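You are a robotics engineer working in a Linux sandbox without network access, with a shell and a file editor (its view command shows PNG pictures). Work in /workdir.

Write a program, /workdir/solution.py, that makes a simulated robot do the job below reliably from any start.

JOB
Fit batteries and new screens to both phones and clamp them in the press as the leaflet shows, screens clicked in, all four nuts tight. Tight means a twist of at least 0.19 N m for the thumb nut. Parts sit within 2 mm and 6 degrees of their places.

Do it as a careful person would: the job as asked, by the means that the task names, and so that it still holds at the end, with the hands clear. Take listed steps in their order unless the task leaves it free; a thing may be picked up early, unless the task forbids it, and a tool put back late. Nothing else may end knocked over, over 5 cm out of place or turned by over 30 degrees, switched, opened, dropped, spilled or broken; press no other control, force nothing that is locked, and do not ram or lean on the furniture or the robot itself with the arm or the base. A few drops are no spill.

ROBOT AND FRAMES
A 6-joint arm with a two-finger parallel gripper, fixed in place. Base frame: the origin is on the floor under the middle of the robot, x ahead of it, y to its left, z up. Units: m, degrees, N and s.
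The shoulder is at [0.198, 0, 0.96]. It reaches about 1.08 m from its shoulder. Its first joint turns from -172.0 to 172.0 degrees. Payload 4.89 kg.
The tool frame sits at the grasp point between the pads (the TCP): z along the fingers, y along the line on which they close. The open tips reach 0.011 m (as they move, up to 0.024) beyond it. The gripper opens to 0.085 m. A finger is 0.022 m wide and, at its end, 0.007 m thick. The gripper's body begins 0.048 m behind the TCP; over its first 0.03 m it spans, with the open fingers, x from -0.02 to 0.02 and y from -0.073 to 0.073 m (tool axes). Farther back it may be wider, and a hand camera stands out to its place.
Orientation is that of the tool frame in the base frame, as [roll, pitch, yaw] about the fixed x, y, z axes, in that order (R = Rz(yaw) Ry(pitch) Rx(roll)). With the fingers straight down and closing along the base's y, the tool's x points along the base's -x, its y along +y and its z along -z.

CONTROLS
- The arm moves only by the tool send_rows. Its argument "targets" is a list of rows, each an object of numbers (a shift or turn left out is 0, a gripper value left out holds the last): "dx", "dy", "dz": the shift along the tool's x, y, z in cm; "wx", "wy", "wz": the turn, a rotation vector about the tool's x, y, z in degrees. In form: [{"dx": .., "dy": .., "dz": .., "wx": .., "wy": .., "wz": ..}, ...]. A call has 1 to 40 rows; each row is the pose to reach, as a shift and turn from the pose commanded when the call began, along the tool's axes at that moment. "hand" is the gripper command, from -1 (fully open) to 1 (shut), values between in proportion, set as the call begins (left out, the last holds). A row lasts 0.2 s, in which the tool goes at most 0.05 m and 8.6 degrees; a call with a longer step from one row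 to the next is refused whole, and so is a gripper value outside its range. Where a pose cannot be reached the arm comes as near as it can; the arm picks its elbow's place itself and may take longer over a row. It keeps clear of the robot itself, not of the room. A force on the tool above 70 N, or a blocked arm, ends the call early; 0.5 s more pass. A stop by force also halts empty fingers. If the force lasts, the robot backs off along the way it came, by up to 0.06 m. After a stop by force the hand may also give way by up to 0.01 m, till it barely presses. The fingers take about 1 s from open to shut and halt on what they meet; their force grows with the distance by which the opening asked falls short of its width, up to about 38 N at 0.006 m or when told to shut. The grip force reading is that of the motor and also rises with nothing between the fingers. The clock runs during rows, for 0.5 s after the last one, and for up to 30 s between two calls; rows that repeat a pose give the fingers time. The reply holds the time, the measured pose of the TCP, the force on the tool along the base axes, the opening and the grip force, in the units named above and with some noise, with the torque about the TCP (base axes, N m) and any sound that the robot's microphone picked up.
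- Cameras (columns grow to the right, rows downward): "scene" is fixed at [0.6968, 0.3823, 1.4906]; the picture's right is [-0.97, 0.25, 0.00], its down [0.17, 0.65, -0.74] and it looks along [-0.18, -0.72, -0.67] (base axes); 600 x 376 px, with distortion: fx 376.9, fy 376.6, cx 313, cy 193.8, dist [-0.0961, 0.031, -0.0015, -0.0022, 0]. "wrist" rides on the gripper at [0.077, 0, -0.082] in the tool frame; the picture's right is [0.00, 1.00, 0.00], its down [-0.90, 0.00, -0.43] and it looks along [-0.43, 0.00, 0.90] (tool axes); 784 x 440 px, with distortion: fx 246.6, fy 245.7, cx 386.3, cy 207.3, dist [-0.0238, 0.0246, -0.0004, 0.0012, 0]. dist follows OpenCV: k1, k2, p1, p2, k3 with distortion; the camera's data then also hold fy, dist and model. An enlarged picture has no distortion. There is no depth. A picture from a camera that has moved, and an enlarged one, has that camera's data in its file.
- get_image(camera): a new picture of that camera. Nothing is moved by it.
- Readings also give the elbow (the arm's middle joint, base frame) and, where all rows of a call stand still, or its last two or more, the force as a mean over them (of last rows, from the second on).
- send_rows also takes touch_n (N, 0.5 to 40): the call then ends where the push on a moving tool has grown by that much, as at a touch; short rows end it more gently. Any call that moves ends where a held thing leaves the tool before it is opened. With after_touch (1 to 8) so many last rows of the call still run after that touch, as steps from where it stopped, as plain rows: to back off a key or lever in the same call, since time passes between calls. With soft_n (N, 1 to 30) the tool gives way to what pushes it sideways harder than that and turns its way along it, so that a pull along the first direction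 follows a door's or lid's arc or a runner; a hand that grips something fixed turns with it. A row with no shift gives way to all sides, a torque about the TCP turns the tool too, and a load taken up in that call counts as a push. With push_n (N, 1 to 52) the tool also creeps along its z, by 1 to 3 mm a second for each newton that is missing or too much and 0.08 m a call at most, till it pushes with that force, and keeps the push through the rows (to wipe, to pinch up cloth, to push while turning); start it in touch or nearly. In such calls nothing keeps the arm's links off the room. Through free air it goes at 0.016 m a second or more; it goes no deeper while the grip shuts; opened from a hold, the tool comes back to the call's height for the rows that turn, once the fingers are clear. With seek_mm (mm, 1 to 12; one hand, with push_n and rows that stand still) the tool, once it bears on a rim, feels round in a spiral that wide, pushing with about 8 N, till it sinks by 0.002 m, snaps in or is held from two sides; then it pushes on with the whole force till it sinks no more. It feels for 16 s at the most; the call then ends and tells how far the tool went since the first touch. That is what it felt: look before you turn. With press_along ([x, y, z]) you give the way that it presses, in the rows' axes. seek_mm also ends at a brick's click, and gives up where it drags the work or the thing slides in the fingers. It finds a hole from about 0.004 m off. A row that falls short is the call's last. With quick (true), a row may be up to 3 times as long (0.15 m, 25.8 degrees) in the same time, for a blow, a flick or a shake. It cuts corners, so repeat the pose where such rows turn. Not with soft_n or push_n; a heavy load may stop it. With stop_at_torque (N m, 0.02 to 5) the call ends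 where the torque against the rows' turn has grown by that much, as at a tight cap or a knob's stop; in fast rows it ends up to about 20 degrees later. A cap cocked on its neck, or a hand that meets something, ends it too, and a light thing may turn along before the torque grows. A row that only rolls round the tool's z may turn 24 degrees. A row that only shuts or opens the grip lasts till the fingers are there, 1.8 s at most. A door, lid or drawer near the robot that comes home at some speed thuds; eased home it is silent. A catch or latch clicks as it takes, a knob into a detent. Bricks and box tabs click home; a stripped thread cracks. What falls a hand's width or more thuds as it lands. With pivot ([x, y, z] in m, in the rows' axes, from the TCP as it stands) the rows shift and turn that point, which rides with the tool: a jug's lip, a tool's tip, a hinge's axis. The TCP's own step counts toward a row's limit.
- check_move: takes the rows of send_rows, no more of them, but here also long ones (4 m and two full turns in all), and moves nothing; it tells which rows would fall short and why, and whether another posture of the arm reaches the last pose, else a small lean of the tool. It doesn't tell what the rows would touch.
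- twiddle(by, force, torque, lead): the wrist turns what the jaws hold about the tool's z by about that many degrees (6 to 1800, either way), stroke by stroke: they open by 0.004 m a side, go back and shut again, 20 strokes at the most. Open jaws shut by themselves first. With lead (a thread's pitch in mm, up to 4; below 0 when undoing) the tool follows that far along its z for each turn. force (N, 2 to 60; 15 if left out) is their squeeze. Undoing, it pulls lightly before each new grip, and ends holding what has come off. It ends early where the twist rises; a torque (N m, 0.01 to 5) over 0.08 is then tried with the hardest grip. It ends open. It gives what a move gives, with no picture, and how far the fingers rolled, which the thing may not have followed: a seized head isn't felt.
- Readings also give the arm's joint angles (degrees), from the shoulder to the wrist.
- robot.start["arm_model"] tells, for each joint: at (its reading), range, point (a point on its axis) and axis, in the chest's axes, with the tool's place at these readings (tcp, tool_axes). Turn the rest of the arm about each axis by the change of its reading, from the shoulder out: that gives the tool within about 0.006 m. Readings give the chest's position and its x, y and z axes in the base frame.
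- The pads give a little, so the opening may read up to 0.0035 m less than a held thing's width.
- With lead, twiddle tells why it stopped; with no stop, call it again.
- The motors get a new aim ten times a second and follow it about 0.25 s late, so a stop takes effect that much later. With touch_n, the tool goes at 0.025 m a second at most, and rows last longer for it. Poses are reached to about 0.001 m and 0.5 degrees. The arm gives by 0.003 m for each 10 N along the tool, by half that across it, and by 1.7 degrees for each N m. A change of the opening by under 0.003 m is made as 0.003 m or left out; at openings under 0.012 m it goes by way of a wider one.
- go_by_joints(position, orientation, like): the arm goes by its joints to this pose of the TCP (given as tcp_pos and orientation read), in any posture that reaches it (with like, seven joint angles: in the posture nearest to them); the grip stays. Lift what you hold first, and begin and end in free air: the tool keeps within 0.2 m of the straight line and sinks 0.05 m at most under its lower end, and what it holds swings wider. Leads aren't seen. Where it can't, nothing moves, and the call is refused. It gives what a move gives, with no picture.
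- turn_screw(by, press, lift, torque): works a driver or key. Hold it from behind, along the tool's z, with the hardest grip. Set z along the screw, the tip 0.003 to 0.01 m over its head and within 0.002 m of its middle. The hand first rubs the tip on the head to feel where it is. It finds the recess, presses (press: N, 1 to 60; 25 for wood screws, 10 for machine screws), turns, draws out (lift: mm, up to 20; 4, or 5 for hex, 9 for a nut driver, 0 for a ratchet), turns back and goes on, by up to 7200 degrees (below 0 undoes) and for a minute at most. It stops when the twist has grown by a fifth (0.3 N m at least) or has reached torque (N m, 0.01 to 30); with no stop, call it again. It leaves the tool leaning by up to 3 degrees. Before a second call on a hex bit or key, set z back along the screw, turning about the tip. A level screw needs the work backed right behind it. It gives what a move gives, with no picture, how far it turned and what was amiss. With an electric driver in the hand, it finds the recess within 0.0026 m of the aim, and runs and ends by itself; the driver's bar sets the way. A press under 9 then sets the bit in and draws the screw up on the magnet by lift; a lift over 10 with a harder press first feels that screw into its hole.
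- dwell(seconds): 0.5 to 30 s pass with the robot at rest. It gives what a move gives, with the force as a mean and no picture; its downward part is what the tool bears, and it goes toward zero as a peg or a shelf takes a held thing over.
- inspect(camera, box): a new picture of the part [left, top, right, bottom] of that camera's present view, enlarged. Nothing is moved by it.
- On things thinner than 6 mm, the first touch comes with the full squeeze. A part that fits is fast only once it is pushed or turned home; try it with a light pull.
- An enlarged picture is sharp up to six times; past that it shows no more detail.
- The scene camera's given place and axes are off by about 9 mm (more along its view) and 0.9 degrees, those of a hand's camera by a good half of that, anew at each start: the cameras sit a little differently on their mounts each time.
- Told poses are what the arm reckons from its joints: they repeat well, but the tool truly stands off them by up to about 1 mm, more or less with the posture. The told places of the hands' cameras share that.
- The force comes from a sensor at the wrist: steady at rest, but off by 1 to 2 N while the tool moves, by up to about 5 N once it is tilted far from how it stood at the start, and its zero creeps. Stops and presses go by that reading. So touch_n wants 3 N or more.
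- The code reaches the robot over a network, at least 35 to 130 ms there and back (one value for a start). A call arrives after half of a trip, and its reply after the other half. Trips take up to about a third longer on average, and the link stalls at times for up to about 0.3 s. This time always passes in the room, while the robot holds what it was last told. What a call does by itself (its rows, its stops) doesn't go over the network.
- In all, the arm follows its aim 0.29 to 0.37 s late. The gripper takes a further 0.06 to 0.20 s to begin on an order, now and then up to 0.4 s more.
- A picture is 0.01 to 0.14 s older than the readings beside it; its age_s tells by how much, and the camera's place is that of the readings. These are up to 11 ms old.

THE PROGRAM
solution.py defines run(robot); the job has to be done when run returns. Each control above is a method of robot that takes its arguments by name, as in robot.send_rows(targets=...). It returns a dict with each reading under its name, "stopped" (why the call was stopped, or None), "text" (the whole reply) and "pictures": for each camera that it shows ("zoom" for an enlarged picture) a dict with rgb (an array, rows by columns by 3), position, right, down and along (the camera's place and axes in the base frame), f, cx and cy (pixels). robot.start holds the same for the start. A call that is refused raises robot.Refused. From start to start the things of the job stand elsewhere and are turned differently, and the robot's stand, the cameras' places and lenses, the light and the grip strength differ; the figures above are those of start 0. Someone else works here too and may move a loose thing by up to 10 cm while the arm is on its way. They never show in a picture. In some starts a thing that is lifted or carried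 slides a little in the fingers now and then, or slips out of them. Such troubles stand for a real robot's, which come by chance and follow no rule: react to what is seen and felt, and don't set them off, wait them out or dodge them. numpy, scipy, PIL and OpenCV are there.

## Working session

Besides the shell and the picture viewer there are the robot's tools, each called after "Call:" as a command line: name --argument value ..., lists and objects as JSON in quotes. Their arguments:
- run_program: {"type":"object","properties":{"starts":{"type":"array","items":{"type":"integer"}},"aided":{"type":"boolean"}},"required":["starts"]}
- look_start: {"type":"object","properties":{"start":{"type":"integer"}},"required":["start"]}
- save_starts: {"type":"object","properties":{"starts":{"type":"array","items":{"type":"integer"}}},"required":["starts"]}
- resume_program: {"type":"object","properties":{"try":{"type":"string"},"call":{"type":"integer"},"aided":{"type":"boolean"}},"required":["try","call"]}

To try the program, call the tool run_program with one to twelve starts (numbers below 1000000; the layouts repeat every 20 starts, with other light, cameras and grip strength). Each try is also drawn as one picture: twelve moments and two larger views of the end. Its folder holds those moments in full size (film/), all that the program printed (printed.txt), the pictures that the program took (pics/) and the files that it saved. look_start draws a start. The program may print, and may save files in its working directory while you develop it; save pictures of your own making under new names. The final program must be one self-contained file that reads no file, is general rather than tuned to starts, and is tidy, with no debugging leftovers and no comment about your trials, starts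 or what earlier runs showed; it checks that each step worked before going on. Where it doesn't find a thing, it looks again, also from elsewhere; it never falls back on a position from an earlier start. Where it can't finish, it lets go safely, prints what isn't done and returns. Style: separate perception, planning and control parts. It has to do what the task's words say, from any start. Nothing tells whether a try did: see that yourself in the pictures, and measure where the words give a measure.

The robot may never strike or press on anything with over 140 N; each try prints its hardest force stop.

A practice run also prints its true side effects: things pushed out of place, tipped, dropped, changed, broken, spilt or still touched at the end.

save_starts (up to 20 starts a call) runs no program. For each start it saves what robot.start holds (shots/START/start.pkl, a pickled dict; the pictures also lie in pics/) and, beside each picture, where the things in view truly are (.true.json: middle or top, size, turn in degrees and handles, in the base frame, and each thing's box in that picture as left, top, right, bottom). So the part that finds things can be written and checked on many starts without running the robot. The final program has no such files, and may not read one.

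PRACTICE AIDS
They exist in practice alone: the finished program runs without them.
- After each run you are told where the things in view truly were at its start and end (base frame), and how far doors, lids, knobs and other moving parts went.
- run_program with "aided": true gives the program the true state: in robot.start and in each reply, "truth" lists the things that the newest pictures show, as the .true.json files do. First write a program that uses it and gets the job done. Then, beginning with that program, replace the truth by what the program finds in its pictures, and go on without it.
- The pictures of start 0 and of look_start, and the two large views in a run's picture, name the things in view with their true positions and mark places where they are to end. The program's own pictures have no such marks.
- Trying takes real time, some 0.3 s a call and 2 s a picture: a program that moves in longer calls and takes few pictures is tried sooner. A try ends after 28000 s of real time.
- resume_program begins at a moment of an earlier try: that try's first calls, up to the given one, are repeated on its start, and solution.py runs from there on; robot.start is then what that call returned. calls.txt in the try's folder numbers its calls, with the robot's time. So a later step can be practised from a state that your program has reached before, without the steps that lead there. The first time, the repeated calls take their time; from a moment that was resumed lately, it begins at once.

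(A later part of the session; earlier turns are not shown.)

```bash
cd /workdir && ls -la . src tmp | head -100 && wc -l src/*.py && cat src/a_geometry.py src/b_models.py
```

```text
.:
total 104
drwxr-xr-x  8 agent agent  4096 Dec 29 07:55 .
drwxr-xr-x 22 root  root   4096 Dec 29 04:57 ..
-rwxr-xr-x  1 agent agent   158 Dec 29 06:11 build.sh
-rw-r--r--  1 agent agent   771 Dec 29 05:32 mont.py
drwxr-xr-x  2 agent agent  4096 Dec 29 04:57 pics
drwxr-xr-x 57 agent agent  4096 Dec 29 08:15 runs
drwxr-xr-x 22 agent agent  4096 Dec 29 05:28 shots
-rw-r--r--  1 agent agent 65111 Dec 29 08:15 solution.py
drwxr-xr-x  2 agent agent  4096 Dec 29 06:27 src
drwxr-xr-x  3 agent agent  4096 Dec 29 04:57 start0
drwxr-xr-x  4 agent agent  4096 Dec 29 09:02 tmp
-rw-r--r--  1 agent agent     0 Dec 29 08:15 trace.txt

src:
total 92
drwxr-xr-x 2 agent agent  4096 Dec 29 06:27 .
drwxr-xr-x 8 agent agent  4096 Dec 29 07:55 ..
-rw-r--r-- 1 agent agent  2880 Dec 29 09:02 a_geometry.py
-rw-r--r-- 1 agent agent 12784 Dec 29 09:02 b_models.py
-rw-r--r-- 1 agent agent 19245 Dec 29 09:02 c_perception.py
-rw-r--r-- 1 agent agent 15517 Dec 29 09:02 d_planning.py
-rw-r--r-- 1 agent agent  4627 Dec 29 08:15 e_control.py
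-rw-r--r-- 1 agent agent 18735 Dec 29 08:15 f_job.py

tmp:
total 18784
drwxr-xr-x 4 agent agent    4096 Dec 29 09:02 .
drwxr-xr-x 8 agent agent    4096 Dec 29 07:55 ..
-rw-r--r-- 1 agent agent 1084063 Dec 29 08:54 a.png
-rw-r--r-- 1 agent agent     763 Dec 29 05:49 an.py
-rw-r--r-- 1 agent agent    1214 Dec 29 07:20 ano.py
-rw-r--r-- 1 agent agent 2012537 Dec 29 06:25 b.png
-rw-r--r-- 1 agent agent    4259 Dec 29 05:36 ba.py
-rw-r--r-- 1 agent agent    1099 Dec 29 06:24 bad.py
-rw-r--r-- 1 agent agent 2761655 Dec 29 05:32 c.png
-rw-r--r-- 1 agent agent    1030 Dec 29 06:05 col.py
-rw-r--r-- 1 agent agent    1609 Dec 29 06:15 collect.py
-rw-r--r-- 1 agent agent    2150 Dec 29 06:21 data.py
-rw-r--r-- 1 agent agent    2043 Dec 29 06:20 dims.py
-rw-r--r-- 1 agent agent     319 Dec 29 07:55 ed.py
-rw-r--r-- 1 agent agent    1720 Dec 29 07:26 exp1.py
-rw-r--r-- 1 agent agent    1027 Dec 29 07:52 exp2.py
-rw-r--r-- 1 agent agent    2352 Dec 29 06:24 feat.py
-rw-r--r-- 1 agent agent    4613 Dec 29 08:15 hooks.py
-rw-r--r-- 1 agent agent    1068 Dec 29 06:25 leaf.py
-rw-r--r-- 1 agent agent     923 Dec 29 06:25 leaf2.py
-rw-r--r-- 1 agent agent    2510 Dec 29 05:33 lib0.py
-rw-r--r-- 1 agent agent    1991 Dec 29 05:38 lib1.py
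-rw-r--r-- 1 agent agent    5096 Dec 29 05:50 lib2.py
-rw-r--r-- 1 agent agent 3553674 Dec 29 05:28 m_scene0.png
-rw-r--r-- 1 agent agent 3488942 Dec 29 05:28 m_scene1.png
-rw-r--r-- 1 agent agent 3017125 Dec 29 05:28 m_wrist0.png
-rw-r--r-- 1 agent agent 3083447 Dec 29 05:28 m_wrist1.png
-rw-r--r-- 1 agent agent     424 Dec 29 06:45 main1.py
-rw-r--r-- 1 agent agent     445 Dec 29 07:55 main2.py
-rw-r--r-- 1 agent agent    2412 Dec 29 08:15 main3.py
-rw-r--r-- 1 agent agent    1891 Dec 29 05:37 meas.py
-rw-r--r-- 1 agent agent     752 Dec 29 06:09 pc.py
-rw-r--r-- 1 agent agent     852 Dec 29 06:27 probe.py
-rw-r--r-- 1 agent agent   58086 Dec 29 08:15 sol.py
drwxr-xr-x 2 agent agent    4096 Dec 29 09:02 src_022
drwxr-xr-x 2 agent agent    4096 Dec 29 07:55 src_ctx3
-rw-r--r-- 1 agent agent    1014 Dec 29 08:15 st.py
-rw-r--r-- 1 agent agent    1319 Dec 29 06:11 t1.py
-rw-r--r-- 1 agent agent    1003 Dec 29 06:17 t2.py
-rw-r--r-- 1 agent agent     678 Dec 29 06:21 t3.py
-rw-r--r-- 1 agent agent      73 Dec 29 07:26 t4.py
-rw-r--r-- 1 agent agent     490 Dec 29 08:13 t5.py
-rw-r--r-- 1 agent agent    1100 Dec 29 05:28 tab.py
-rw-r--r-- 1 agent agent     272 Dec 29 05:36 x0.npy
   96 src/a_geometry.py
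  267 src/b_models.py
  368 src/c_perception.py
  286 src/d_planning.py
  106 src/e_control.py
  370 src/f_job.py
 1493 total
"""Fit batteries and new screens to two phones and clamp them in the screen press.

Lengths are in millimetres and angles in degrees, except in the calls to the robot.
The frame of a part has its origin in the middle of the underside, x across, y towards the
phone's top end and z up. The frame of the press lies in the middle of its upper face, with
the gold bay at -x.
"""
from dataclasses import dataclass
from itertools import product, takewhile
from typing import Callable

import cv2
import numpy as np
from scipy.ndimage import gaussian_filter1d
from scipy.optimize import least_squares
from scipy.spatial.transform import Rotation


class Trouble(Exception):
    """A step could not be done."""


# ======================================================================================
# Geometry
# ======================================================================================

def turn(axis, angle):
    return Rotation.from_euler(axis, angle, degrees=True).as_matrix()


def wrap(angle):
    return (angle + 180.0) % 360.0 - 180.0


def length(vector):
    return float(np.linalg.norm(vector))


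def unit(vector):
    return np.asarray(vector, float) / max(length(vector), 1e-9)


class Pose:
    """A rigid placement. `pose @ other` chains two poses, `pose @ points` maps points."""

    def __init__(self, p=(0.0, 0.0, 0.0), R=np.eye(3)):
        self.p, self.R = np.array(p, float), np.array(R, float)

    @staticmethod
    def level(p, yaw=0.0):
        return Pose(p, turn("z", yaw))

    @staticmethod
    def from_twist(twist):
        """From a shift and a rotation vector."""
        return Pose(twist[:3], cv2.Rodrigues(np.radians(np.array(twist[3:6], float)))[0])

    def twist(self):
        return np.r_[self.p, Rotation.from_matrix(self.R).as_rotvec(degrees=True)]

    def __matmul__(self, other):
        if isinstance(other, Pose):
            return Pose(self.p + self.R @ other.p, self.R @ other.R)
        return np.asarray(other, float) @ self.R.T + self.p

    def inverse(self):
        return Pose(-self.R.T @ self.p, self.R.T)

    def raised(self, height):
        return self.shifted((0.0, 0.0, height))

    def shifted(self, shift):
        return Pose(self.p + shift, self.R)

    def at_height(self, z):
        return self.raised(z - self.p[2])

    @property
    def yaw(self):
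        return float(np.degrees(np.arctan2(self.R[1, 0], self.R[0, 0])))

    @property
    def tilt(self):
        """The angle between the z axis and the vertical line."""
        return float(np.degrees(np.arccos(min(1.0, abs(self.R[2, 2])))))


def pointing_down(heading, lean=0.0):
    """The tool's orientation with the camera's side towards `heading`."""
    return turn("z", heading) @ np.diag([1.0, -1.0, -1.0]) @ turn("y", lean)


def box_corners(xs, ys, zs):
    return np.array([(x, y, z) for x in xs for y in ys for z in zs], float)


# ======================================================================================
# What the gripper, the press and the parts are like
# ======================================================================================

BENCH_HEIGHT = 750.0    # a first guess only: the height of the press is measured
FULL_GAP, SHUT = 85.3, 0.5


def tip_reach(gap):
    """How far the fingertips stand out beyond the TCP."""
    return float(np.interp(gap, [0, 17.1, 25.2, 34.5, 42.3, 51.3, 59.2, 68.4, FULL_GAP],
                           [24.1, 24.2, 23.8, 23.0, 22.1, 20.6, 19.0, 16.8, 11.0]))


def finger_hulls(gap):
    """Convex bodies in the tool's frame that enclose the fingers and their links."""
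    inner, tip = gap / 2, tip_reach(gap)
    pad = box_corners((-12, 12), (inner - 0.5, inner + 9), (tip - 39, tip + 1))
    back = np.r_[box_corners((-9, 9), (inner + 5, inner + 11), [tip - 10]),
                 box_corners((-15, 15), (inner + 2, inner + 26), [tip - 42])]
    links = np.r_[box_corners((-21, 21), (inner + 1, inner + 32), [tip - 36]), box_corners((-21, 21), (4, 75), [-75])]
    palm = box_corners((-40, 40), (-40, 40), (-75, -62))
    return [hull * (1, side, 1) for hull in (pad, back, links) for side in (-1, 1)] + [palm]


def finger_points(gap):
    """Points in the tool's frame on the ends and the backs of the fingers."""
    profile = [(0.7, 0), (4, 0), (7, 0), (9, 10), (14, 22), (21, 33)]
    return np.array([(x, side * (gap / 2 + out), tip_reach(gap) - up)
                     for x in np.linspace(-11, 11, 7) for side in (-1, 1) for out, up in profile])


def hand_spheres(gap):
    """Rows of x, y, z and radius in the tool's frame that enclose the hand above its fingers, and the wrist."""
    links = [(0, side * y, z, radius) for side in (-1, 1)
             for y, z, radius in ((gap / 2 + 14, tip_reach(gap) - 46, 18), (gap / 4 + 31, -62, 21))]
    return np.array(links + [(0, 0, -100, 45), (0, 0, -145, 48), (0, 0, -195, 50), (0, 0, -241, 62), (77, 0, -92, 30)])


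@dataclass(frozen=True)
class Edges:
    """Points along the edges of a shape."""
    points: np.ndarray
    normals: np.ndarray     # level, and pointing off the face that the edge bounds
    walls: np.ndarray       # the height of the wall that drops from each point
    tints: np.ndarray       # the colour that fades across the edge; zero where any change counts

    def __add__(self, other):
        return Edges(*(np.concatenate(pair) for pair in zip(vars(self).values(), vars(other).values())))


ANY, LIGHT, DARK = (0, 0, 0), (0.33, 0.33, 0.33), (-0.33, -0.33, -0.33)
YELLOW, BLUE, RED = (0.5, 0.2, -0.7), (-0.7, 0, 0.7), (0.7, -0.7, 0)


def edges_of(points, normals, tint, wall):
    return Edges(np.array(points, float), np.array(normals, float), np.full(len(points), wall),
                 np.tile(np.array(tint, float), (len(points), 1)))


def outline(width, extent, radius, centre, tint, wall=0.0):
    """The edge of a rectangle with rounded corners, with as many points on each side."""
    points, normals = [], []
    for quarter in range(4):
        out, side = (width / 2, extent / 2) if quarter % 2 == 0 else (extent / 2, width / 2)
        straight = [(out, y, 0) for y in np.linspace(radius - side, side - radius, 41)[1::2]]
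        arc = [turn("z", angle)[:, 0] for angle in (22.5, 45, 67.5) if radius > 2]
        corner = [(out - radius, side - radius, 0) + radius * normal for normal in arc]
        points += [turn("z", 90 * quarter) @ point + centre for point in straight + corner]
        normals += [turn("z", 90 * quarter) @ normal for normal in [(1, 0, 0)] * len(straight) + arc]
    return edges_of(points, normals, tint, wall)


def ring(diameter, centre, count=24):
    return np.array([turn("z", 360 * k / count)[:, 0] for k in range(count)]) * diameter / 2 + centre


def disc(diameter, height, tint, wall):
    return edges_of(ring(diameter, (0, 0, height), 42), ring(2, 0, 42), tint, wall)


def hole(diameter, centre, tint, wall=0.0):
    return edges_of(ring(diameter, centre), -ring(2, 0), tint, wall)


def barrel(diameter, ends, height, count):
    """A cylinder that lies along y, as it shows from above: its sides, and the upper arcs of both ends."""
    points = [(side * diameter / 2, y, height) for side in (-1, 1) for y in np.linspace(*ends, count + 2)[1:-1]]
    normals = [(side, 0, 0) for side in (-1, 1) for _ in range(count)]
    for end, angle in product(ends, np.linspace(-40, 40, count + 2)):
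        points.append(turn("y", angle) @ (0, end, diameter / 2) + (0, 0, height))
        normals.append((0, np.sign(end - np.mean(ends)), 0))
    return edges_of(points, normals, ANY, 0.0)


def slab(size, radius, tint):
    return outline(size[0], size[1], radius, (0, 0, size[2]), tint, wall=size[2])


def patch(xs, ys, z, count=5):
    """Points spread over a rectangle."""
    return box_corners(np.linspace(*xs, count), np.linspace(*ys, count), [z])


BAY_OFFSET, STUD_OFFSET, STUD_HEIGHT = 52.0, 78.0, 33.5
BAYS = (-BAY_OFFSET, BAY_OFFSET)
STUDS = [(bay, end) for bay in BAYS for end in (-STUD_OFFSET, STUD_OFFSET)]
PRESS_SIZE, THREAD_PITCH = (215.0, 199.0), 1.0
GUIDES = (((29.4, 32.4), (38, 52), (0, 6)), ((7, 21), (62.4, 65.4), (0, 6)))        # in each quarter of a bay
RIB_LEVEL, BOARD_LEVEL, MAT_LEVEL = -1.0, -9.0, -14.0       # what parts rest on, from the press's upper face
BENCH_FRONT, BENCH_BACK, BENCH_END = -245.0, 440.0, 630.0
NEIGHBOUR = (-570.0, 50.0)      # the corner of the next workplace
LEAFLET_WIDTH, LEAFLET_HEIGHT, LEAFLET_SLOPE = 420.0, 297.0, 60.0
LEAFLET = outline(LEAFLET_WIDTH, LEAFLET_HEIGHT, 0, (0, LEAFLET_HEIGHT / 2, 0), LIGHT)
LABELS = outline(44, 100, 4, (-BAY_OFFSET, 0, 0), YELLOW) + outline(44, 100, 4, (BAY_OFFSET, 0, 0), BLUE)


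# Each of these tests takes a function that gives the colours at points in the part's frame.

def excess(colours, first, second):
    """How far one channel outweighs another in each colour, from -1 to 1."""
    return (colours[..., first] - colours[..., second]) / (colours[..., first] + colours[..., second] + 10)


def balance(colours, first, second):
    return float(np.median(excess(colours, first, second)))


def brightness(colours):
    return float(np.median(colours.mean(axis=1))) + 5


def is_grey(colours):
    """Grey things take on some of the green of the mat."""
    return abs(balance(colours, 0, 2)) < 0.2 and -0.3 < balance(colours, 0, 1) < 0.17


def body_test(warm):
    def test(colours_at):
        floor = colours_at(patch((-22, 22), (-40, 25), 1))
        rim = balance(colours_at(outline(56.4, 122.4, 7.2, (0, 0, 7), ANY).points), 0, 2) - balance(floor, 0, 2)
        board = colours_at(np.r_[patch((-20, 20), (34.5, 37), 4), patch((8, 20), (36, 43), 4)])
        return (rim if warm else -rim) > 0.06 and balance(board, 1, 0) - balance(floor, 1, 0) > 0.04
    return test


def screen_test(white):
    def test(colours_at):
        display = np.percentile(colours_at(patch((-20, 20), (-45, 40), 2, 7)).mean(axis=1), 25) + 5
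        bezel = brightness(colours_at(patch((-20, 20), (50, 52), 2)))
        slot = brightness(colours_at(patch((-5, 5), (54.8, 55.2), 2)))
        sides = brightness(colours_at(outline(54.5, 114, 0, (0, 0, 2), ANY).points))
        if white:
            return min(bezel, sides) > 2.2 * display and slot < 1.15 * bezel
        return display < 70 and sides < 2.2 * display and slot > 1.35 * bezel
    return test


def battery_test(colours_at):
    ends = [(colours_at(patch((-11, 11), (25.5 * end, 28.5 * end), 4, 12)),
             colours_at(patch((-13, 13), (31.5 * end, 33 * end), 4))) for end in (-1, 1)]
    return all(letters.mean() + 5 > 1.06 * brightness(blank) and is_grey(blank) for letters, blank in ends)


def pad_test(colours_at):
    return balance(colours_at(patch((-22, 22), (-52, 52), 5)), 0, 1) > 0.3


def plate_test(colours_at):
    face = colours_at(patch((-22, 22), (-60, 60), 8))
    return is_grey(face) and brightness(face) > 80


def washer_test(colours_at):
    face = colours_at(ring(12.5, (0, 0, 2)))
    roughness = np.median(abs(np.diff(face.mean(axis=1), append=face[0].mean())))
    return is_grey(face) and roughness < 0.05 * brightness(face)


def brass_test(points):
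    def test(colours_at):
        face = colours_at(points)
        return balance(face, 0, 2) > 0.08 and balance(face, 1, 2) > 0.08 and -0.15 < balance(face, 0, 1) < 0.25
    return test


@dataclass(frozen=True, eq=False)
class Part:
    name: str
    size: tuple             # width between the fingers, length and height
    edges: Edges
    test: Callable          # tells the part, and which way round it lies, by its colours
    symmetry: int           # the turn after which it is the same again; 0 for a round part
    tips: float             # the height of the fingertips over its underside in a full grasp
    squeeze: float = 4.0    # by how much the opening asked falls short of its width

    @property
    def is_slab(self):
        return self.size[1] > 2 * self.size[0]

    def corners(self, margin=0.0):
        x, y = self.size[0] / 2 + margin, self.size[1] / 2 + margin
        return box_corners((-x, x), (-y, y), (0, self.size[2]))


BODY_SIZE, SCREEN_SIZE, BATTERY_SIZE = (58, 124, 7), (58, 124, 2), (34, 72, 4)
PAD_SIZE, PLATE_SIZE, NUT_SIZE = (54, 118, 5), (56, 180, 8), (25.6, 25.6, 15)
GOLD_BODY = Part("gold phone body", BODY_SIZE, slab(BODY_SIZE, 8, YELLOW), body_test(True), 360, -3.0)
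BLUE_BODY = Part("blue phone body", BODY_SIZE, slab(BODY_SIZE, 8, BLUE), body_test(False), 360, -3.0)
BATTERY = Part("battery", BATTERY_SIZE, slab(BATTERY_SIZE, 1, ANY), battery_test, 180, -3.0)
WHITE_SCREEN = Part("white screen", SCREEN_SIZE, slab(SCREEN_SIZE, 8, ANY) + outline(51, 101.6, 0, (0, -2.5, 2), DARK),
                    screen_test(True), 360, -5.0)
BLACK_SCREEN = Part("black screen", SCREEN_SIZE, slab(SCREEN_SIZE, 8, ANY), screen_test(False), 360, -5.0)
PAD = Part("pad", PAD_SIZE, slab(PAD_SIZE, 6, RED), pad_test, 180, -4.0)
PLATE = Part("plate", PLATE_SIZE, slab(PLATE_SIZE, 6.5, ANY) + hole(7, (0, STUD_OFFSET, 8), ANY)
             + hole(7, (0, -STUD_OFFSET, 8), ANY), plate_test, 180, -4.0, squeeze=8.0)
WASHER = Part("washer", (18, 18, 2), disc(18, 2, ANY, 2) + hole(6.8, (0, 0, 2), ANY, 2), washer_test, 0, -5.0, squeeze=9.0)
NUT = Part("nut", NUT_SIZE, disc(25.6, 15, ANY, 11) + hole(6.6, (0, 0, 15), LIGHT),
           brass_test(ring(17, (0, 0, 15))), 0, 1.0, squeeze=8.0)
PARTS = (GOLD_BODY, BLUE_BODY, BATTERY, WHITE_SCREEN, BLACK_SCREEN, PAD, PLATE, WASHER, NUT)

# A nut that has fallen may show its collar, or lie on its side with the collar towards -y.
UPTURNED_NUT = Part("upturned nut", NUT_SIZE, disc(25.6, 11, ANY, 11) + hole(6.6, (0, 0, 15), LIGHT),
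                    brass_test(ring(20, (0, 0, 11))), 0, 0.5, squeeze=8.0)
LYING_NUT = Part("lying nut", (25.6, 19, 25), barrel(25.2, (-5.5, 5.5), 12.5, 9) + barrel(14, (-9.5, -5.5), 12.5, 4),
                 brass_test(patch((-8, 8), (-4, 4), 23)), 360, 7.0, squeeze=8.0)
SHAPES = {part: (part,) for part in PARTS} | {NUT: (NUT, UPTURNED_NUT, LYING_NUT)}


@dataclass(frozen=True)
class Step:
    """A part and where it goes: x, y and the height of its underside in the frame of the press."""
    part: Part
    place: tuple
    entry: float        # how high above its place it is lined up
    slack: float        # how far above its place it may be let go
    tolerance: float    # how far off its place it may lie

    def __str__(self):
        end = "" if self.part.is_slab else " at the back" if self.place[1] > 0 else " at the front"
        return f"{self.part.name}{end} in the {'gold' if self.place[0] < 0 else 'blue'} bay"

    @property
    def on_stud(self):
        return self.part in (PLATE, WASHER, NUT)

    @property
    def probe(self):
        """Where the fingertips can feel the part, and the height that they should find there."""
        x, y, z = self.place
        if self.part is WASHER:
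            y -= 15.5 * np.sign(y)
        return (x, y), z + (1.4 if self.part.size is BODY_SIZE else self.part.size[2])


STEPS = ([Step(body, (bay, 0, 0), 12, 12, 1.4) for body, bay in zip((GOLD_BODY, BLUE_BODY), BAYS)]
         + [Step(BATTERY, (bay, -9, 1.5), 11, 11, 1.4) for bay in BAYS]
         + [Step(screen, (bay, 0, 7.3), 9, 9, 1.1) for screen, bay in zip((WHITE_SCREEN, BLACK_SCREEN), BAYS)]
         + [Step(PAD, (bay, 0, 8.2), 8, 8, 1.2) for bay in BAYS]
         + [Step(PLATE, (bay, 0, 13.2), 24, 6.5, 1.6) for bay in BAYS]
         + [Step(WASHER, (*stud, 21.2), 17, 9.5, 1.6) for stud in STUDS]
         + [Step(NUT, (*stud, 29.1), 8, 2.4, 1.4) for stud in STUDS])
NUT_SEAT = 23.0                 # the height of the underside of a tight nut
FACET = 360 / 14                # of a nut's rim
TIGHTENING_TORQUE = 0.27        # N m
```

```bash
cd /workdir && cat src/c_perception.py
```

```text
# ======================================================================================
# Perception
# ======================================================================================

def picture_pose(picture):
    axes = np.stack([picture["right"], picture["down"], picture["along"]], axis=1)
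    u, _, vt = np.linalg.svd(axes)
    return Pose(1000 * np.array(picture["position"]), u @ vt)


def sample(image, pixels):
    """The image's values at an array of (column, row) places with at least two dimensions."""
    return cv2.remap(image, pixels.astype(np.float32), None, cv2.INTER_LINEAR, borderMode=cv2.BORDER_REPLICATE)


class View:
    """An undistorted picture and the camera that took it.

    `error` is what the told camera data lack: a twist of the mount, a shift of the picture's
    centre and a change of the focal length, the last two in hundredths of the focal length.
    """

    def __init__(self, picture, error=np.zeros(9), tool=None, gap=FULL_GAP):
        self.picture, self.tool = picture, tool
        self.rgb = picture["rgb"].astype(np.float32)
        self.told = picture_pose(picture)
        self.correct(error)
        self.clear = np.zeros(self.rgb.shape[:2], np.uint8)
        self.clear[2:-2, 2:-2] = 1
        if tool is not None:
            self.clear = self.without([tool @ hull for hull in finger_hulls(gap)])

    def correct(self, error):
        f = self.picture["f"]
        self.pose = self.told @ Pose.from_twist(error)
        self.centre = np.array([self.picture["cx"], self.picture["cy"]]) - 0.5 + f * error[6:8] / 100
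        self.f = f * (1 + error[8] / 100)

    def project(self, points):
        seen = (points - self.pose.p) @ self.pose.R
        return self.centre + self.f * seen[..., :2] / np.maximum(seen[..., 2:], 1.0)

    def on_level(self, pixels, z):
        """Where the rays through these pixels meet the level z."""
        rays = np.c_[(pixels - self.centre) / self.f, np.ones(len(pixels))] @ self.pose.R.T
        return self.pose.p + rays * ((z - self.pose.p[2]) / np.minimum(rays[:, 2:], -0.05))

    def scale_at(self, point):
        """Pixels for each millimetre."""
        return self.f / max(1.0, (point - self.pose.p) @ self.pose.R[:, 2])

    def without(self, hulls):
        """The mask of the clear pixels that these convex bodies don't cover."""
        mask = self.clear.copy()
        for hull in hulls:
            cv2.fillConvexPoly(mask, cv2.convexHull(self.project(hull).round().clip(-1e4, 1e4).astype(np.int32)), 0)
        return mask

    def shows(self, pixels, mask=None):
        places = pixels.astype(np.float32).reshape(-1, pixels.shape[-2], 2)
        return cv2.remap(self.clear if mask is None else mask, places, None, cv2.INTER_NEAREST).reshape(pixels.shape[:-1]) > 0

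    def colours(self, points):
        """The colours at those of the points that are in sight."""
        pixels = self.project(points)
        return sample(self.rgb, pixels[None])[0][self.shows(pixels)]


class Matches:
    """The edges of a picture that lie within `reach` millimetres of a shape's edges."""
    STEP, BLUR, FAINTEST = 0.33, 1.0, 1.2

    def __init__(self, view, edges, pose, reach):
        top, normals = pose @ edges.points, edges.normals @ pose.R.T
        pixels = view.project(top)
        along = view.project(top + 0.1 * np.cross(pose.R[:, 2], normals)) - pixels
        along /= np.linalg.norm(along, axis=1, keepdims=True) + 1e-9
        across = along[:, ::-1] * (1, -1)
        across *= np.sign(np.sum((view.project(top + 0.1 * normals) - pixels) * across, axis=1, keepdims=True))
        feet = edges.points - np.outer(edges.walls, (0, 0, 1))
        wall = np.maximum(0, np.sum((view.project(pose @ feet) - pixels) * across, axis=1))
        self.scale = view.scale_at(pose.p)
        reach = max(1.5, reach * self.scale)

        offsets = np.arange(-reach - 2, min(wall.max(), 60) + reach + 2, self.STEP)
        lines = pixels[:, None] + across[:, None] * offsets[:, None]
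        profiles = [sample(view.rgb, lines + k * along[:, None]) for k in (-2, -1, 0, 1, 2)]
        slope = gaussian_filter1d(np.mean(profiles, axis=0), self.BLUR / self.STEP, axis=1, order=1) / self.STEP
        skew = gaussian_filter1d(np.tensordot([-0.2, -0.1, 0, 0.1, 0.2], profiles, 1), self.BLUR / self.STEP, axis=1)
        strength = np.where(edges.tints.any(axis=1, keepdims=True),
                            -np.einsum("nsc,nc->ns", slope, edges.tints), np.sqrt(np.mean(slope ** 2, axis=2)))
        miss = np.minimum(abs(offsets), abs(offsets - wall[:, None]))
        peak = (strength >= np.roll(strength, 1, axis=1)) & (strength > np.roll(strength, -1, axis=1))
        peak &= (strength > self.FAINTEST) & (miss <= reach) & view.shows(lines)
        peak &= np.linalg.norm(skew, axis=2) < 0.5 * np.linalg.norm(slope, axis=2)
        merit = peak * np.sqrt(abs(strength)) * np.exp(-(miss / reach) ** 2)
        rows, best = np.arange(len(top)), merit.argmax(axis=1).clip(1, len(offsets) - 2)
        before, at, after = (strength[rows, best + k] for k in (-1, 0, 1))
        offset = offsets[best] + self.STEP * (before - after) / (2 * np.minimum(before - 2 * at + after, -1e-6))

        self.in_sight = view.shows(pixels + 2 * across) & view.shows(pixels - 2 * across)
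        self.found = found = self.in_sight & (merit[rows, best] > 0)
        on_foot = abs(offset - wall) < abs(offset)
        self.view, self.across = view, across[found]
        self.points = np.where(on_foot[:, None], feet, edges.points)[found]
        self.pixels = (pixels + across * offset[:, None])[found]
        self.weights = np.sqrt(at[found] / (at[found] + 5.0))

    def misses(self, pose):
        """By how many pixels the shape at this pose misses each edge."""
        return np.sum((self.view.project(pose @ self.points) - self.pixels) * self.across, axis=1)

    def agreement(self, pose):
        """The share of the shape's edges in sight that the picture confirms."""
        confirmed = np.sum(abs(self.misses(pose)) < max(0.8, 0.35 * self.scale))
        return confirmed / max(self.in_sight.sum(), 0.5 * len(self.in_sight))


def fit(views, edges, guess, doubt, reaches=(4.0, 2.0, 1.0, 0.5)):
    """The pose that lays the edges on the pictures best, and how well the pictures agree.

    `doubt` is the spread of the guess: three shifts and three turns in the shape's own axes.
    """
    doubt, twist = np.array(doubt, float), np.zeros(6)
    for reach in reaches:
        matches = [Matches(view, edges, guess @ Pose.from_twist(twist), reach) for view in views]
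        weights = np.concatenate([match.weights / max(0.4, 0.25 * reach * match.scale) for match in matches])

        def residuals(x):
            pose = guess @ Pose.from_twist(x)
            return np.r_[softened(np.concatenate([match.misses(pose) for match in matches]) * weights), x / doubt]

        twist = least_squares(residuals, twist, method="lm", xtol=1e-4, ftol=1e-4).x
    pose = guess @ Pose.from_twist(twist)
    return pose, float(np.mean([match.agreement(pose) for match in matches]))


def softened(misses):
    """Residuals whose squares grow only linearly for outliers."""
    return misses / np.sqrt(np.hypot(1, misses))


class EdgeMap:
    """A picture laid flat on the level z round a point, as edge strengths in eight directions."""
    DIRECTIONS = 8

    def __init__(self, view, centre, radius, cell):
        self.cell, count = cell, int(radius / cell)
        self.corner = np.array(centre, float) - (count * cell, count * cell, 0)
        rows, columns = np.mgrid[:2 * count + 1, :2 * count + 1]
        pixels = view.project(self.corner + cell * np.dstack([columns, rows, 0 * rows]))
        flat = sample(cv2.GaussianBlur(view.rgb, (0, 0), max(0.5, 0.5 * cell * view.scale_at(centre))), pixels)
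        self.clear = view.shows(pixels)
        dx, dy = (cv2.Sobel(np.sqrt(flat + 10), cv2.CV_32F, *order) / 8 for order in ((1, 0), (0, 1)))
        xx, yy, xy = np.mean(dx * dx, axis=2), np.mean(dy * dy, axis=2), np.mean(dx * dy, axis=2)
        size, double_angle = np.hypot(xx - yy, 2 * xy) ** 0.5, np.arctan2(2 * xy, xx - yy)
        strength = size ** 2 / (size ** 2 + 0.2 ** 2) * (cv2.erode(self.clear.astype(np.uint8), None) > 0)
        self.layers = []
        for direction in range(self.DIRECTIONS):
            layer = strength * np.maximum(0, np.cos(double_angle - 2 * np.pi * direction / self.DIRECTIONS)) ** 2
            self.layers.append((255 * (0.5 * layer + 0.5 * cv2.dilate(layer, None))).astype(np.uint8))

    def candidates(self, edges, yaws, count):
        """The level poses (at the map's height) where the edges find most support, best first."""
        pick = np.linspace(0, len(edges.points) - 1, min(72, len(edges.points))).astype(int)
        points, normals = edges.points[pick] / self.cell, edges.normals[pick]
        pad = int(np.linalg.norm(points[:, :2], axis=1).max()) + 2
        layers, size = [np.pad(layer, pad).astype(np.uint16) for layer in self.layers], len(self.clear)
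        best, best_yaw = np.zeros((size, size), np.uint16), np.zeros((size, size))
        for yaw in yaws:
            shifts = (points @ turn("z", yaw).T).round().astype(int) + pad
            angles = np.degrees(np.arctan2(normals[:, 1], normals[:, 0])) + yaw
            total = np.zeros_like(best)
            for (x, y, _), direction in zip(shifts, np.round(angles / 180 * self.DIRECTIONS).astype(int)):
                total += layers[direction % self.DIRECTIONS][y:y + size, x:x + size]
            best_yaw[total > best] = yaw
            best = np.maximum(best, total)
        rows, columns = np.nonzero((best == cv2.dilate(best, np.ones((7, 7)))) & self.clear & (best > 50 * len(pick)))
        order = np.argsort(-best[rows, columns].astype(int))[:count]
        return [Pose.level(self.corner + self.cell * np.array([x, y, 0]), best_yaw[y, x])
                for y, x in zip(rows[order], columns[order])]


class Camera:
    """The wrist camera."""

    def __init__(self, robot, arm):
        self.robot, self.arm = robot, arm
        self.full = robot.start["pictures"]["wrist"]
        self.told_mount = arm.pose.inverse() @ picture_pose(self.full)
        self.error = np.zeros(9)

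    @property
    def mount(self):
        return self.told_mount @ Pose.from_twist(self.error)

    def stand_to_see(self, target, heading, lean, slant, distance):
        """The tool pose from which the line of sight to a point is `slant` off the tool's axis."""
        R = pointing_down(heading, lean)
        return Pose(target - R @ (self.mount.p + turn("y", -slant) @ (0, 0, distance)), R)

    def shoot(self, points=None):
        """Take a picture, enlarged so that it just holds the points."""
        size = np.array(self.full["rgb"].shape[1::-1], float)
        low, high = np.zeros(2), size
        if points is not None:
            seen = (self.arm.pose @ self.mount).inverse() @ points
            pixels = (self.full["cx"], self.full["cy"]) + self.full["f"] * seen[:, :2] / np.maximum(seen[:, 2:], 1.0)
            low, high = pixels.min(axis=0).clip(0, size), pixels.max(axis=0).clip(0, size)
            half = size / 2 * np.clip(((high - low) / size).max(), 1 / 6, 1)
            middle = ((low + high) / 2).clip(half, size - half)
            low, high = np.maximum(middle - half, 0), np.minimum(middle + half, size)
        picture = self.robot.inspect(camera="wrist", box=[*map(float, low), *map(float, high)])["pictures"]["zoom"]
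        return View(picture, self.error, picture_pose(picture) @ self.told_mount.inverse(), self.arm.gap)

    def calibrate(self, matches, guess):
        """Find the camera's error from the labels' edges in several views; return the pose of the press.

        The height of the press is taken from the guess, since upright views cannot tell it from the camera's.
        """
        doubt = np.array([10, 10, 10, 2, 2, 2, 0.5, 0.5, 0.5])

        def press(x):
            return guess @ Pose.level((x[9], x[10], 0), x[11])

        def residuals(x):
            for match in matches:
                match.view.correct(x[:9])
            misses = np.concatenate([match.misses(press(x)) for match in matches]) / 0.5
            return np.r_[softened(misses), x[:9] / doubt]

        x = least_squares(residuals, np.r_[self.error, np.zeros(3)], method="lm").x
        self.error = x[:9]
        return press(x)


def find_mat(robot):
    """The middle of the green work mat, from the scene camera; None if it shows none."""
    height, width = robot.start["pictures"]["scene"]["rgb"].shape[:2]
    view = View(robot.inspect(camera="scene", box=[0, 0, width, height])["pictures"]["zoom"])
    red, green, blue = cv2.split(view.rgb)
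    rows, columns = np.nonzero((green > 1.2 * red) & (green > 1.1 * blue) & (green > 40))
    if len(rows) < 200:
        return None
    return np.median(view.on_level(np.c_[columns, rows], BENCH_HEIGHT), axis=0)


def find_press(view, near, radius):
    """The press, known by the gold and the blue label in its bays; None if the view doesn't show it."""
    for guess in EdgeMap(view, near, radius, 2.5).candidates(LABELS, range(0, 180, 4), 12):
        for half_turn in (0, 180):
            pose, agreement = fit([view], LABELS, guess @ Pose.level((0, 0, 0), half_turn),
                                  (20, 20, 20, 2, 2, 10), reaches=(6, 3, 1.5, 0.7))
            if agreement > 0.7:
                return pose
    return None


def find_leaflet(view, press):
    """The level pose of the middle of the leaflet's foot; None if the view doesn't show it."""
    xs = np.linspace(-LEAFLET_WIDTH / 2, LEAFLET_WIDTH / 2, 40)
    foot = edges_of([(x, 0, 0) for x in xs] + [(x, 2, 0) for x in xs[[0, -1] * 5]],
                    [(0, -1, 0)] * 40 + [(-1, 0, 0), (1, 0, 0)] * 5, ANY, 0.0)
    guesses = EdgeMap(view, press @ (0, 220, MAT_LEVEL), 350, 2.0).candidates(foot, press.yaw + np.arange(-45, 45, 1.5), 12)
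    fits = [fit([view], LEAFLET, guess @ Pose(R=turn("x", LEAFLET_SLOPE)), (20, 20, 20, 3, 3, 5), (20, 10, 5, 2, 1))
            for guess in guesses]
    pose, agreement = max(fits, key=lambda result: result[1], default=(None, 0))
    return Pose.level(pose.p, pose.yaw) if agreement > 0.6 else None


@dataclass(eq=False)
class Sighting:
    part: Part
    pose: Pose
    agreement: float
    view: View


def recognise(views, part, guess, doubt, least=0.72):
    """The part near a guessed pose, or None if the pictures don't bear it out."""
    doubt = (*doubt[:5], doubt[5] if part.symmetry else 0.01)
    pose, agreement = fit(views, part.edges, guess, doubt)

    def colours_at(points):
        colours = views[0].colours(pose @ points)
        return colours if len(colours) else np.full((1, 3), np.nan)

    return Sighting(part, pose, agreement, views[0]) if agreement > least and part.test(colours_at) else None


def on_plane(view, seen, plane):
    """The pose of a part that has been seen, given that it rests on the plane of this pose."""
    x, y, _ = plane.inverse() @ seen.pose.p
    guess = plane @ Pose.level((x, y, 0), (plane.inverse() @ seen.pose).yaw)
    doubt = (3, 3, 0.01, 0.01, 0.01, 3 if seen.part.symmetry else 0.01)
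    return fit([view], seen.part.edges, guess, doubt, reaches=(1.5, 1.0))[0]


def guesses(edge_map, part, yaw, count):
    """Level poses that the part may have, best first. Of poses that are alike, the one nearest `yaw` is told."""
    yaws = yaw + np.arange(-90, 90, 3) if part.symmetry else [yaw]
    return [pose @ Pose.level((0, 0, -part.size[2]), half_turn) for pose in edge_map.candidates(part.edges, yaws, count)
            for half_turn in ((0, 180) if part.symmetry == 360 else (0,))]


def search(view, parts, centre, radius, level, yaw):
    """The parts that lie about level round a point."""
    maps = {top: EdgeMap(view, (*centre[:2], top), radius, 1.25) for top in {level + part.size[2] for part in parts}}
    found = [recognise([view], part, guess, (5, 5, 4, 2, 2, 5), least=0.55) for part in parts
             for guess in guesses(maps[level + part.size[2]], part, yaw, 8 if part.symmetry else 16)]
    return distinct(filter(None, found))


def study(views, shapes, centre, radius, levels, yaw, wanted):
    """The `wanted` part of one of these shapes that two views show best, level or leaning; None if they show none."""
    starts = [(part, guesses(EdgeMap(views[0], (*centre[:2], level + part.size[2]), radius, 1.25), part, yaw, 8))
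              for part in shapes for level in levels]
    doubt, found = (6, 6, 12, 15, 15, 8), []
    for slope in (0, 15, 30, 45):
        for part, poses in starts:
            top, directions = Pose((0, 0, part.size[2])), range(0, 360, 90 if part.symmetry else 45) if slope else [0]
            for pose, direction in product(poses[:4] if slope else poses, directions):
                leaning = Pose.from_twist(np.r_[0, 0, 0, slope * turn("z", direction)[:, 0]])
                rough = recognise(views[:1], part, pose @ top @ leaning @ top.inverse(), doubt, least=0.5)
                seen = rough and recognise(views, part, rough.pose, doubt, least=0.66)
                if seen and wanted(seen):
                    found.append(seen)
        if any(seen.agreement > 0.88 for seen in found):
            break
    return max(found, key=lambda seen: seen.agreement - 0.001 * seen.pose.tilt - 0.0005 * length(seen.pose.p - centre),
               default=None)


def brass_spots(view, level):
    """The places on a level where the view shows brass of about a nut's size."""
    colours = cv2.GaussianBlur(view.rgb, (0, 0), 1.0)
    brass = (excess(colours, 1, 2) > 0.33) & (excess(colours, 0, 2) > 0.3) & (excess(colours, 0, 1) < 0.22)
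    _, _, stats, centres = cv2.connectedComponentsWithStats(cv2.morphologyEx(brass * view.clear, cv2.MORPH_CLOSE, None))
    spots = view.on_level(centres[1:], level)
    return [spot for spot, (_, _, width, height, area) in zip(spots, stats[1:])
            if area > 80 * view.scale_at(spot) ** 2 and max(width, height) < 45 * view.scale_at(spot)]


def ground_levels(view, press, places, hidden):
    """The level at a grid of places in the press's frame, from the colours of the boards and their ribs.

    Places that show neither, or are covered by one of the `hidden` convex bodies, get minus infinity.
    """
    mask = cv2.erode(view.without(hidden), None, iterations=2)
    colours, levels = cv2.GaussianBlur(view.rgb, (0, 0), 1.0), np.full(places.shape[:2], -np.inf)
    for level, least_red, least_blue in ((BOARD_LEVEL, -0.1, -0.17), (RIB_LEVEL, 0.15, -0.1)):
        pixels = view.project(press @ (places + (0, 0, level)))
        seen = sample(colours, pixels)
        match = view.shows(pixels, mask) & (excess(seen, 0, 1) > least_red) & (excess(seen, 2, 1) > least_blue)
        levels[cv2.morphologyEx(match.astype(np.uint8), cv2.MORPH_OPEN, None) > 0] = level
    return levels


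def distinct(sightings):
    """Of several sightings of the same thing, keep the best."""
    kept = []
    for seen in sorted(sightings, key=lambda seen: -seen.agreement):
        if all(other.part is not seen.part or length((other.pose.p - seen.pose.p)[:2]) > 0.7 * seen.part.size[0]
               for other in kept):
            kept.append(seen)
    return kept
```

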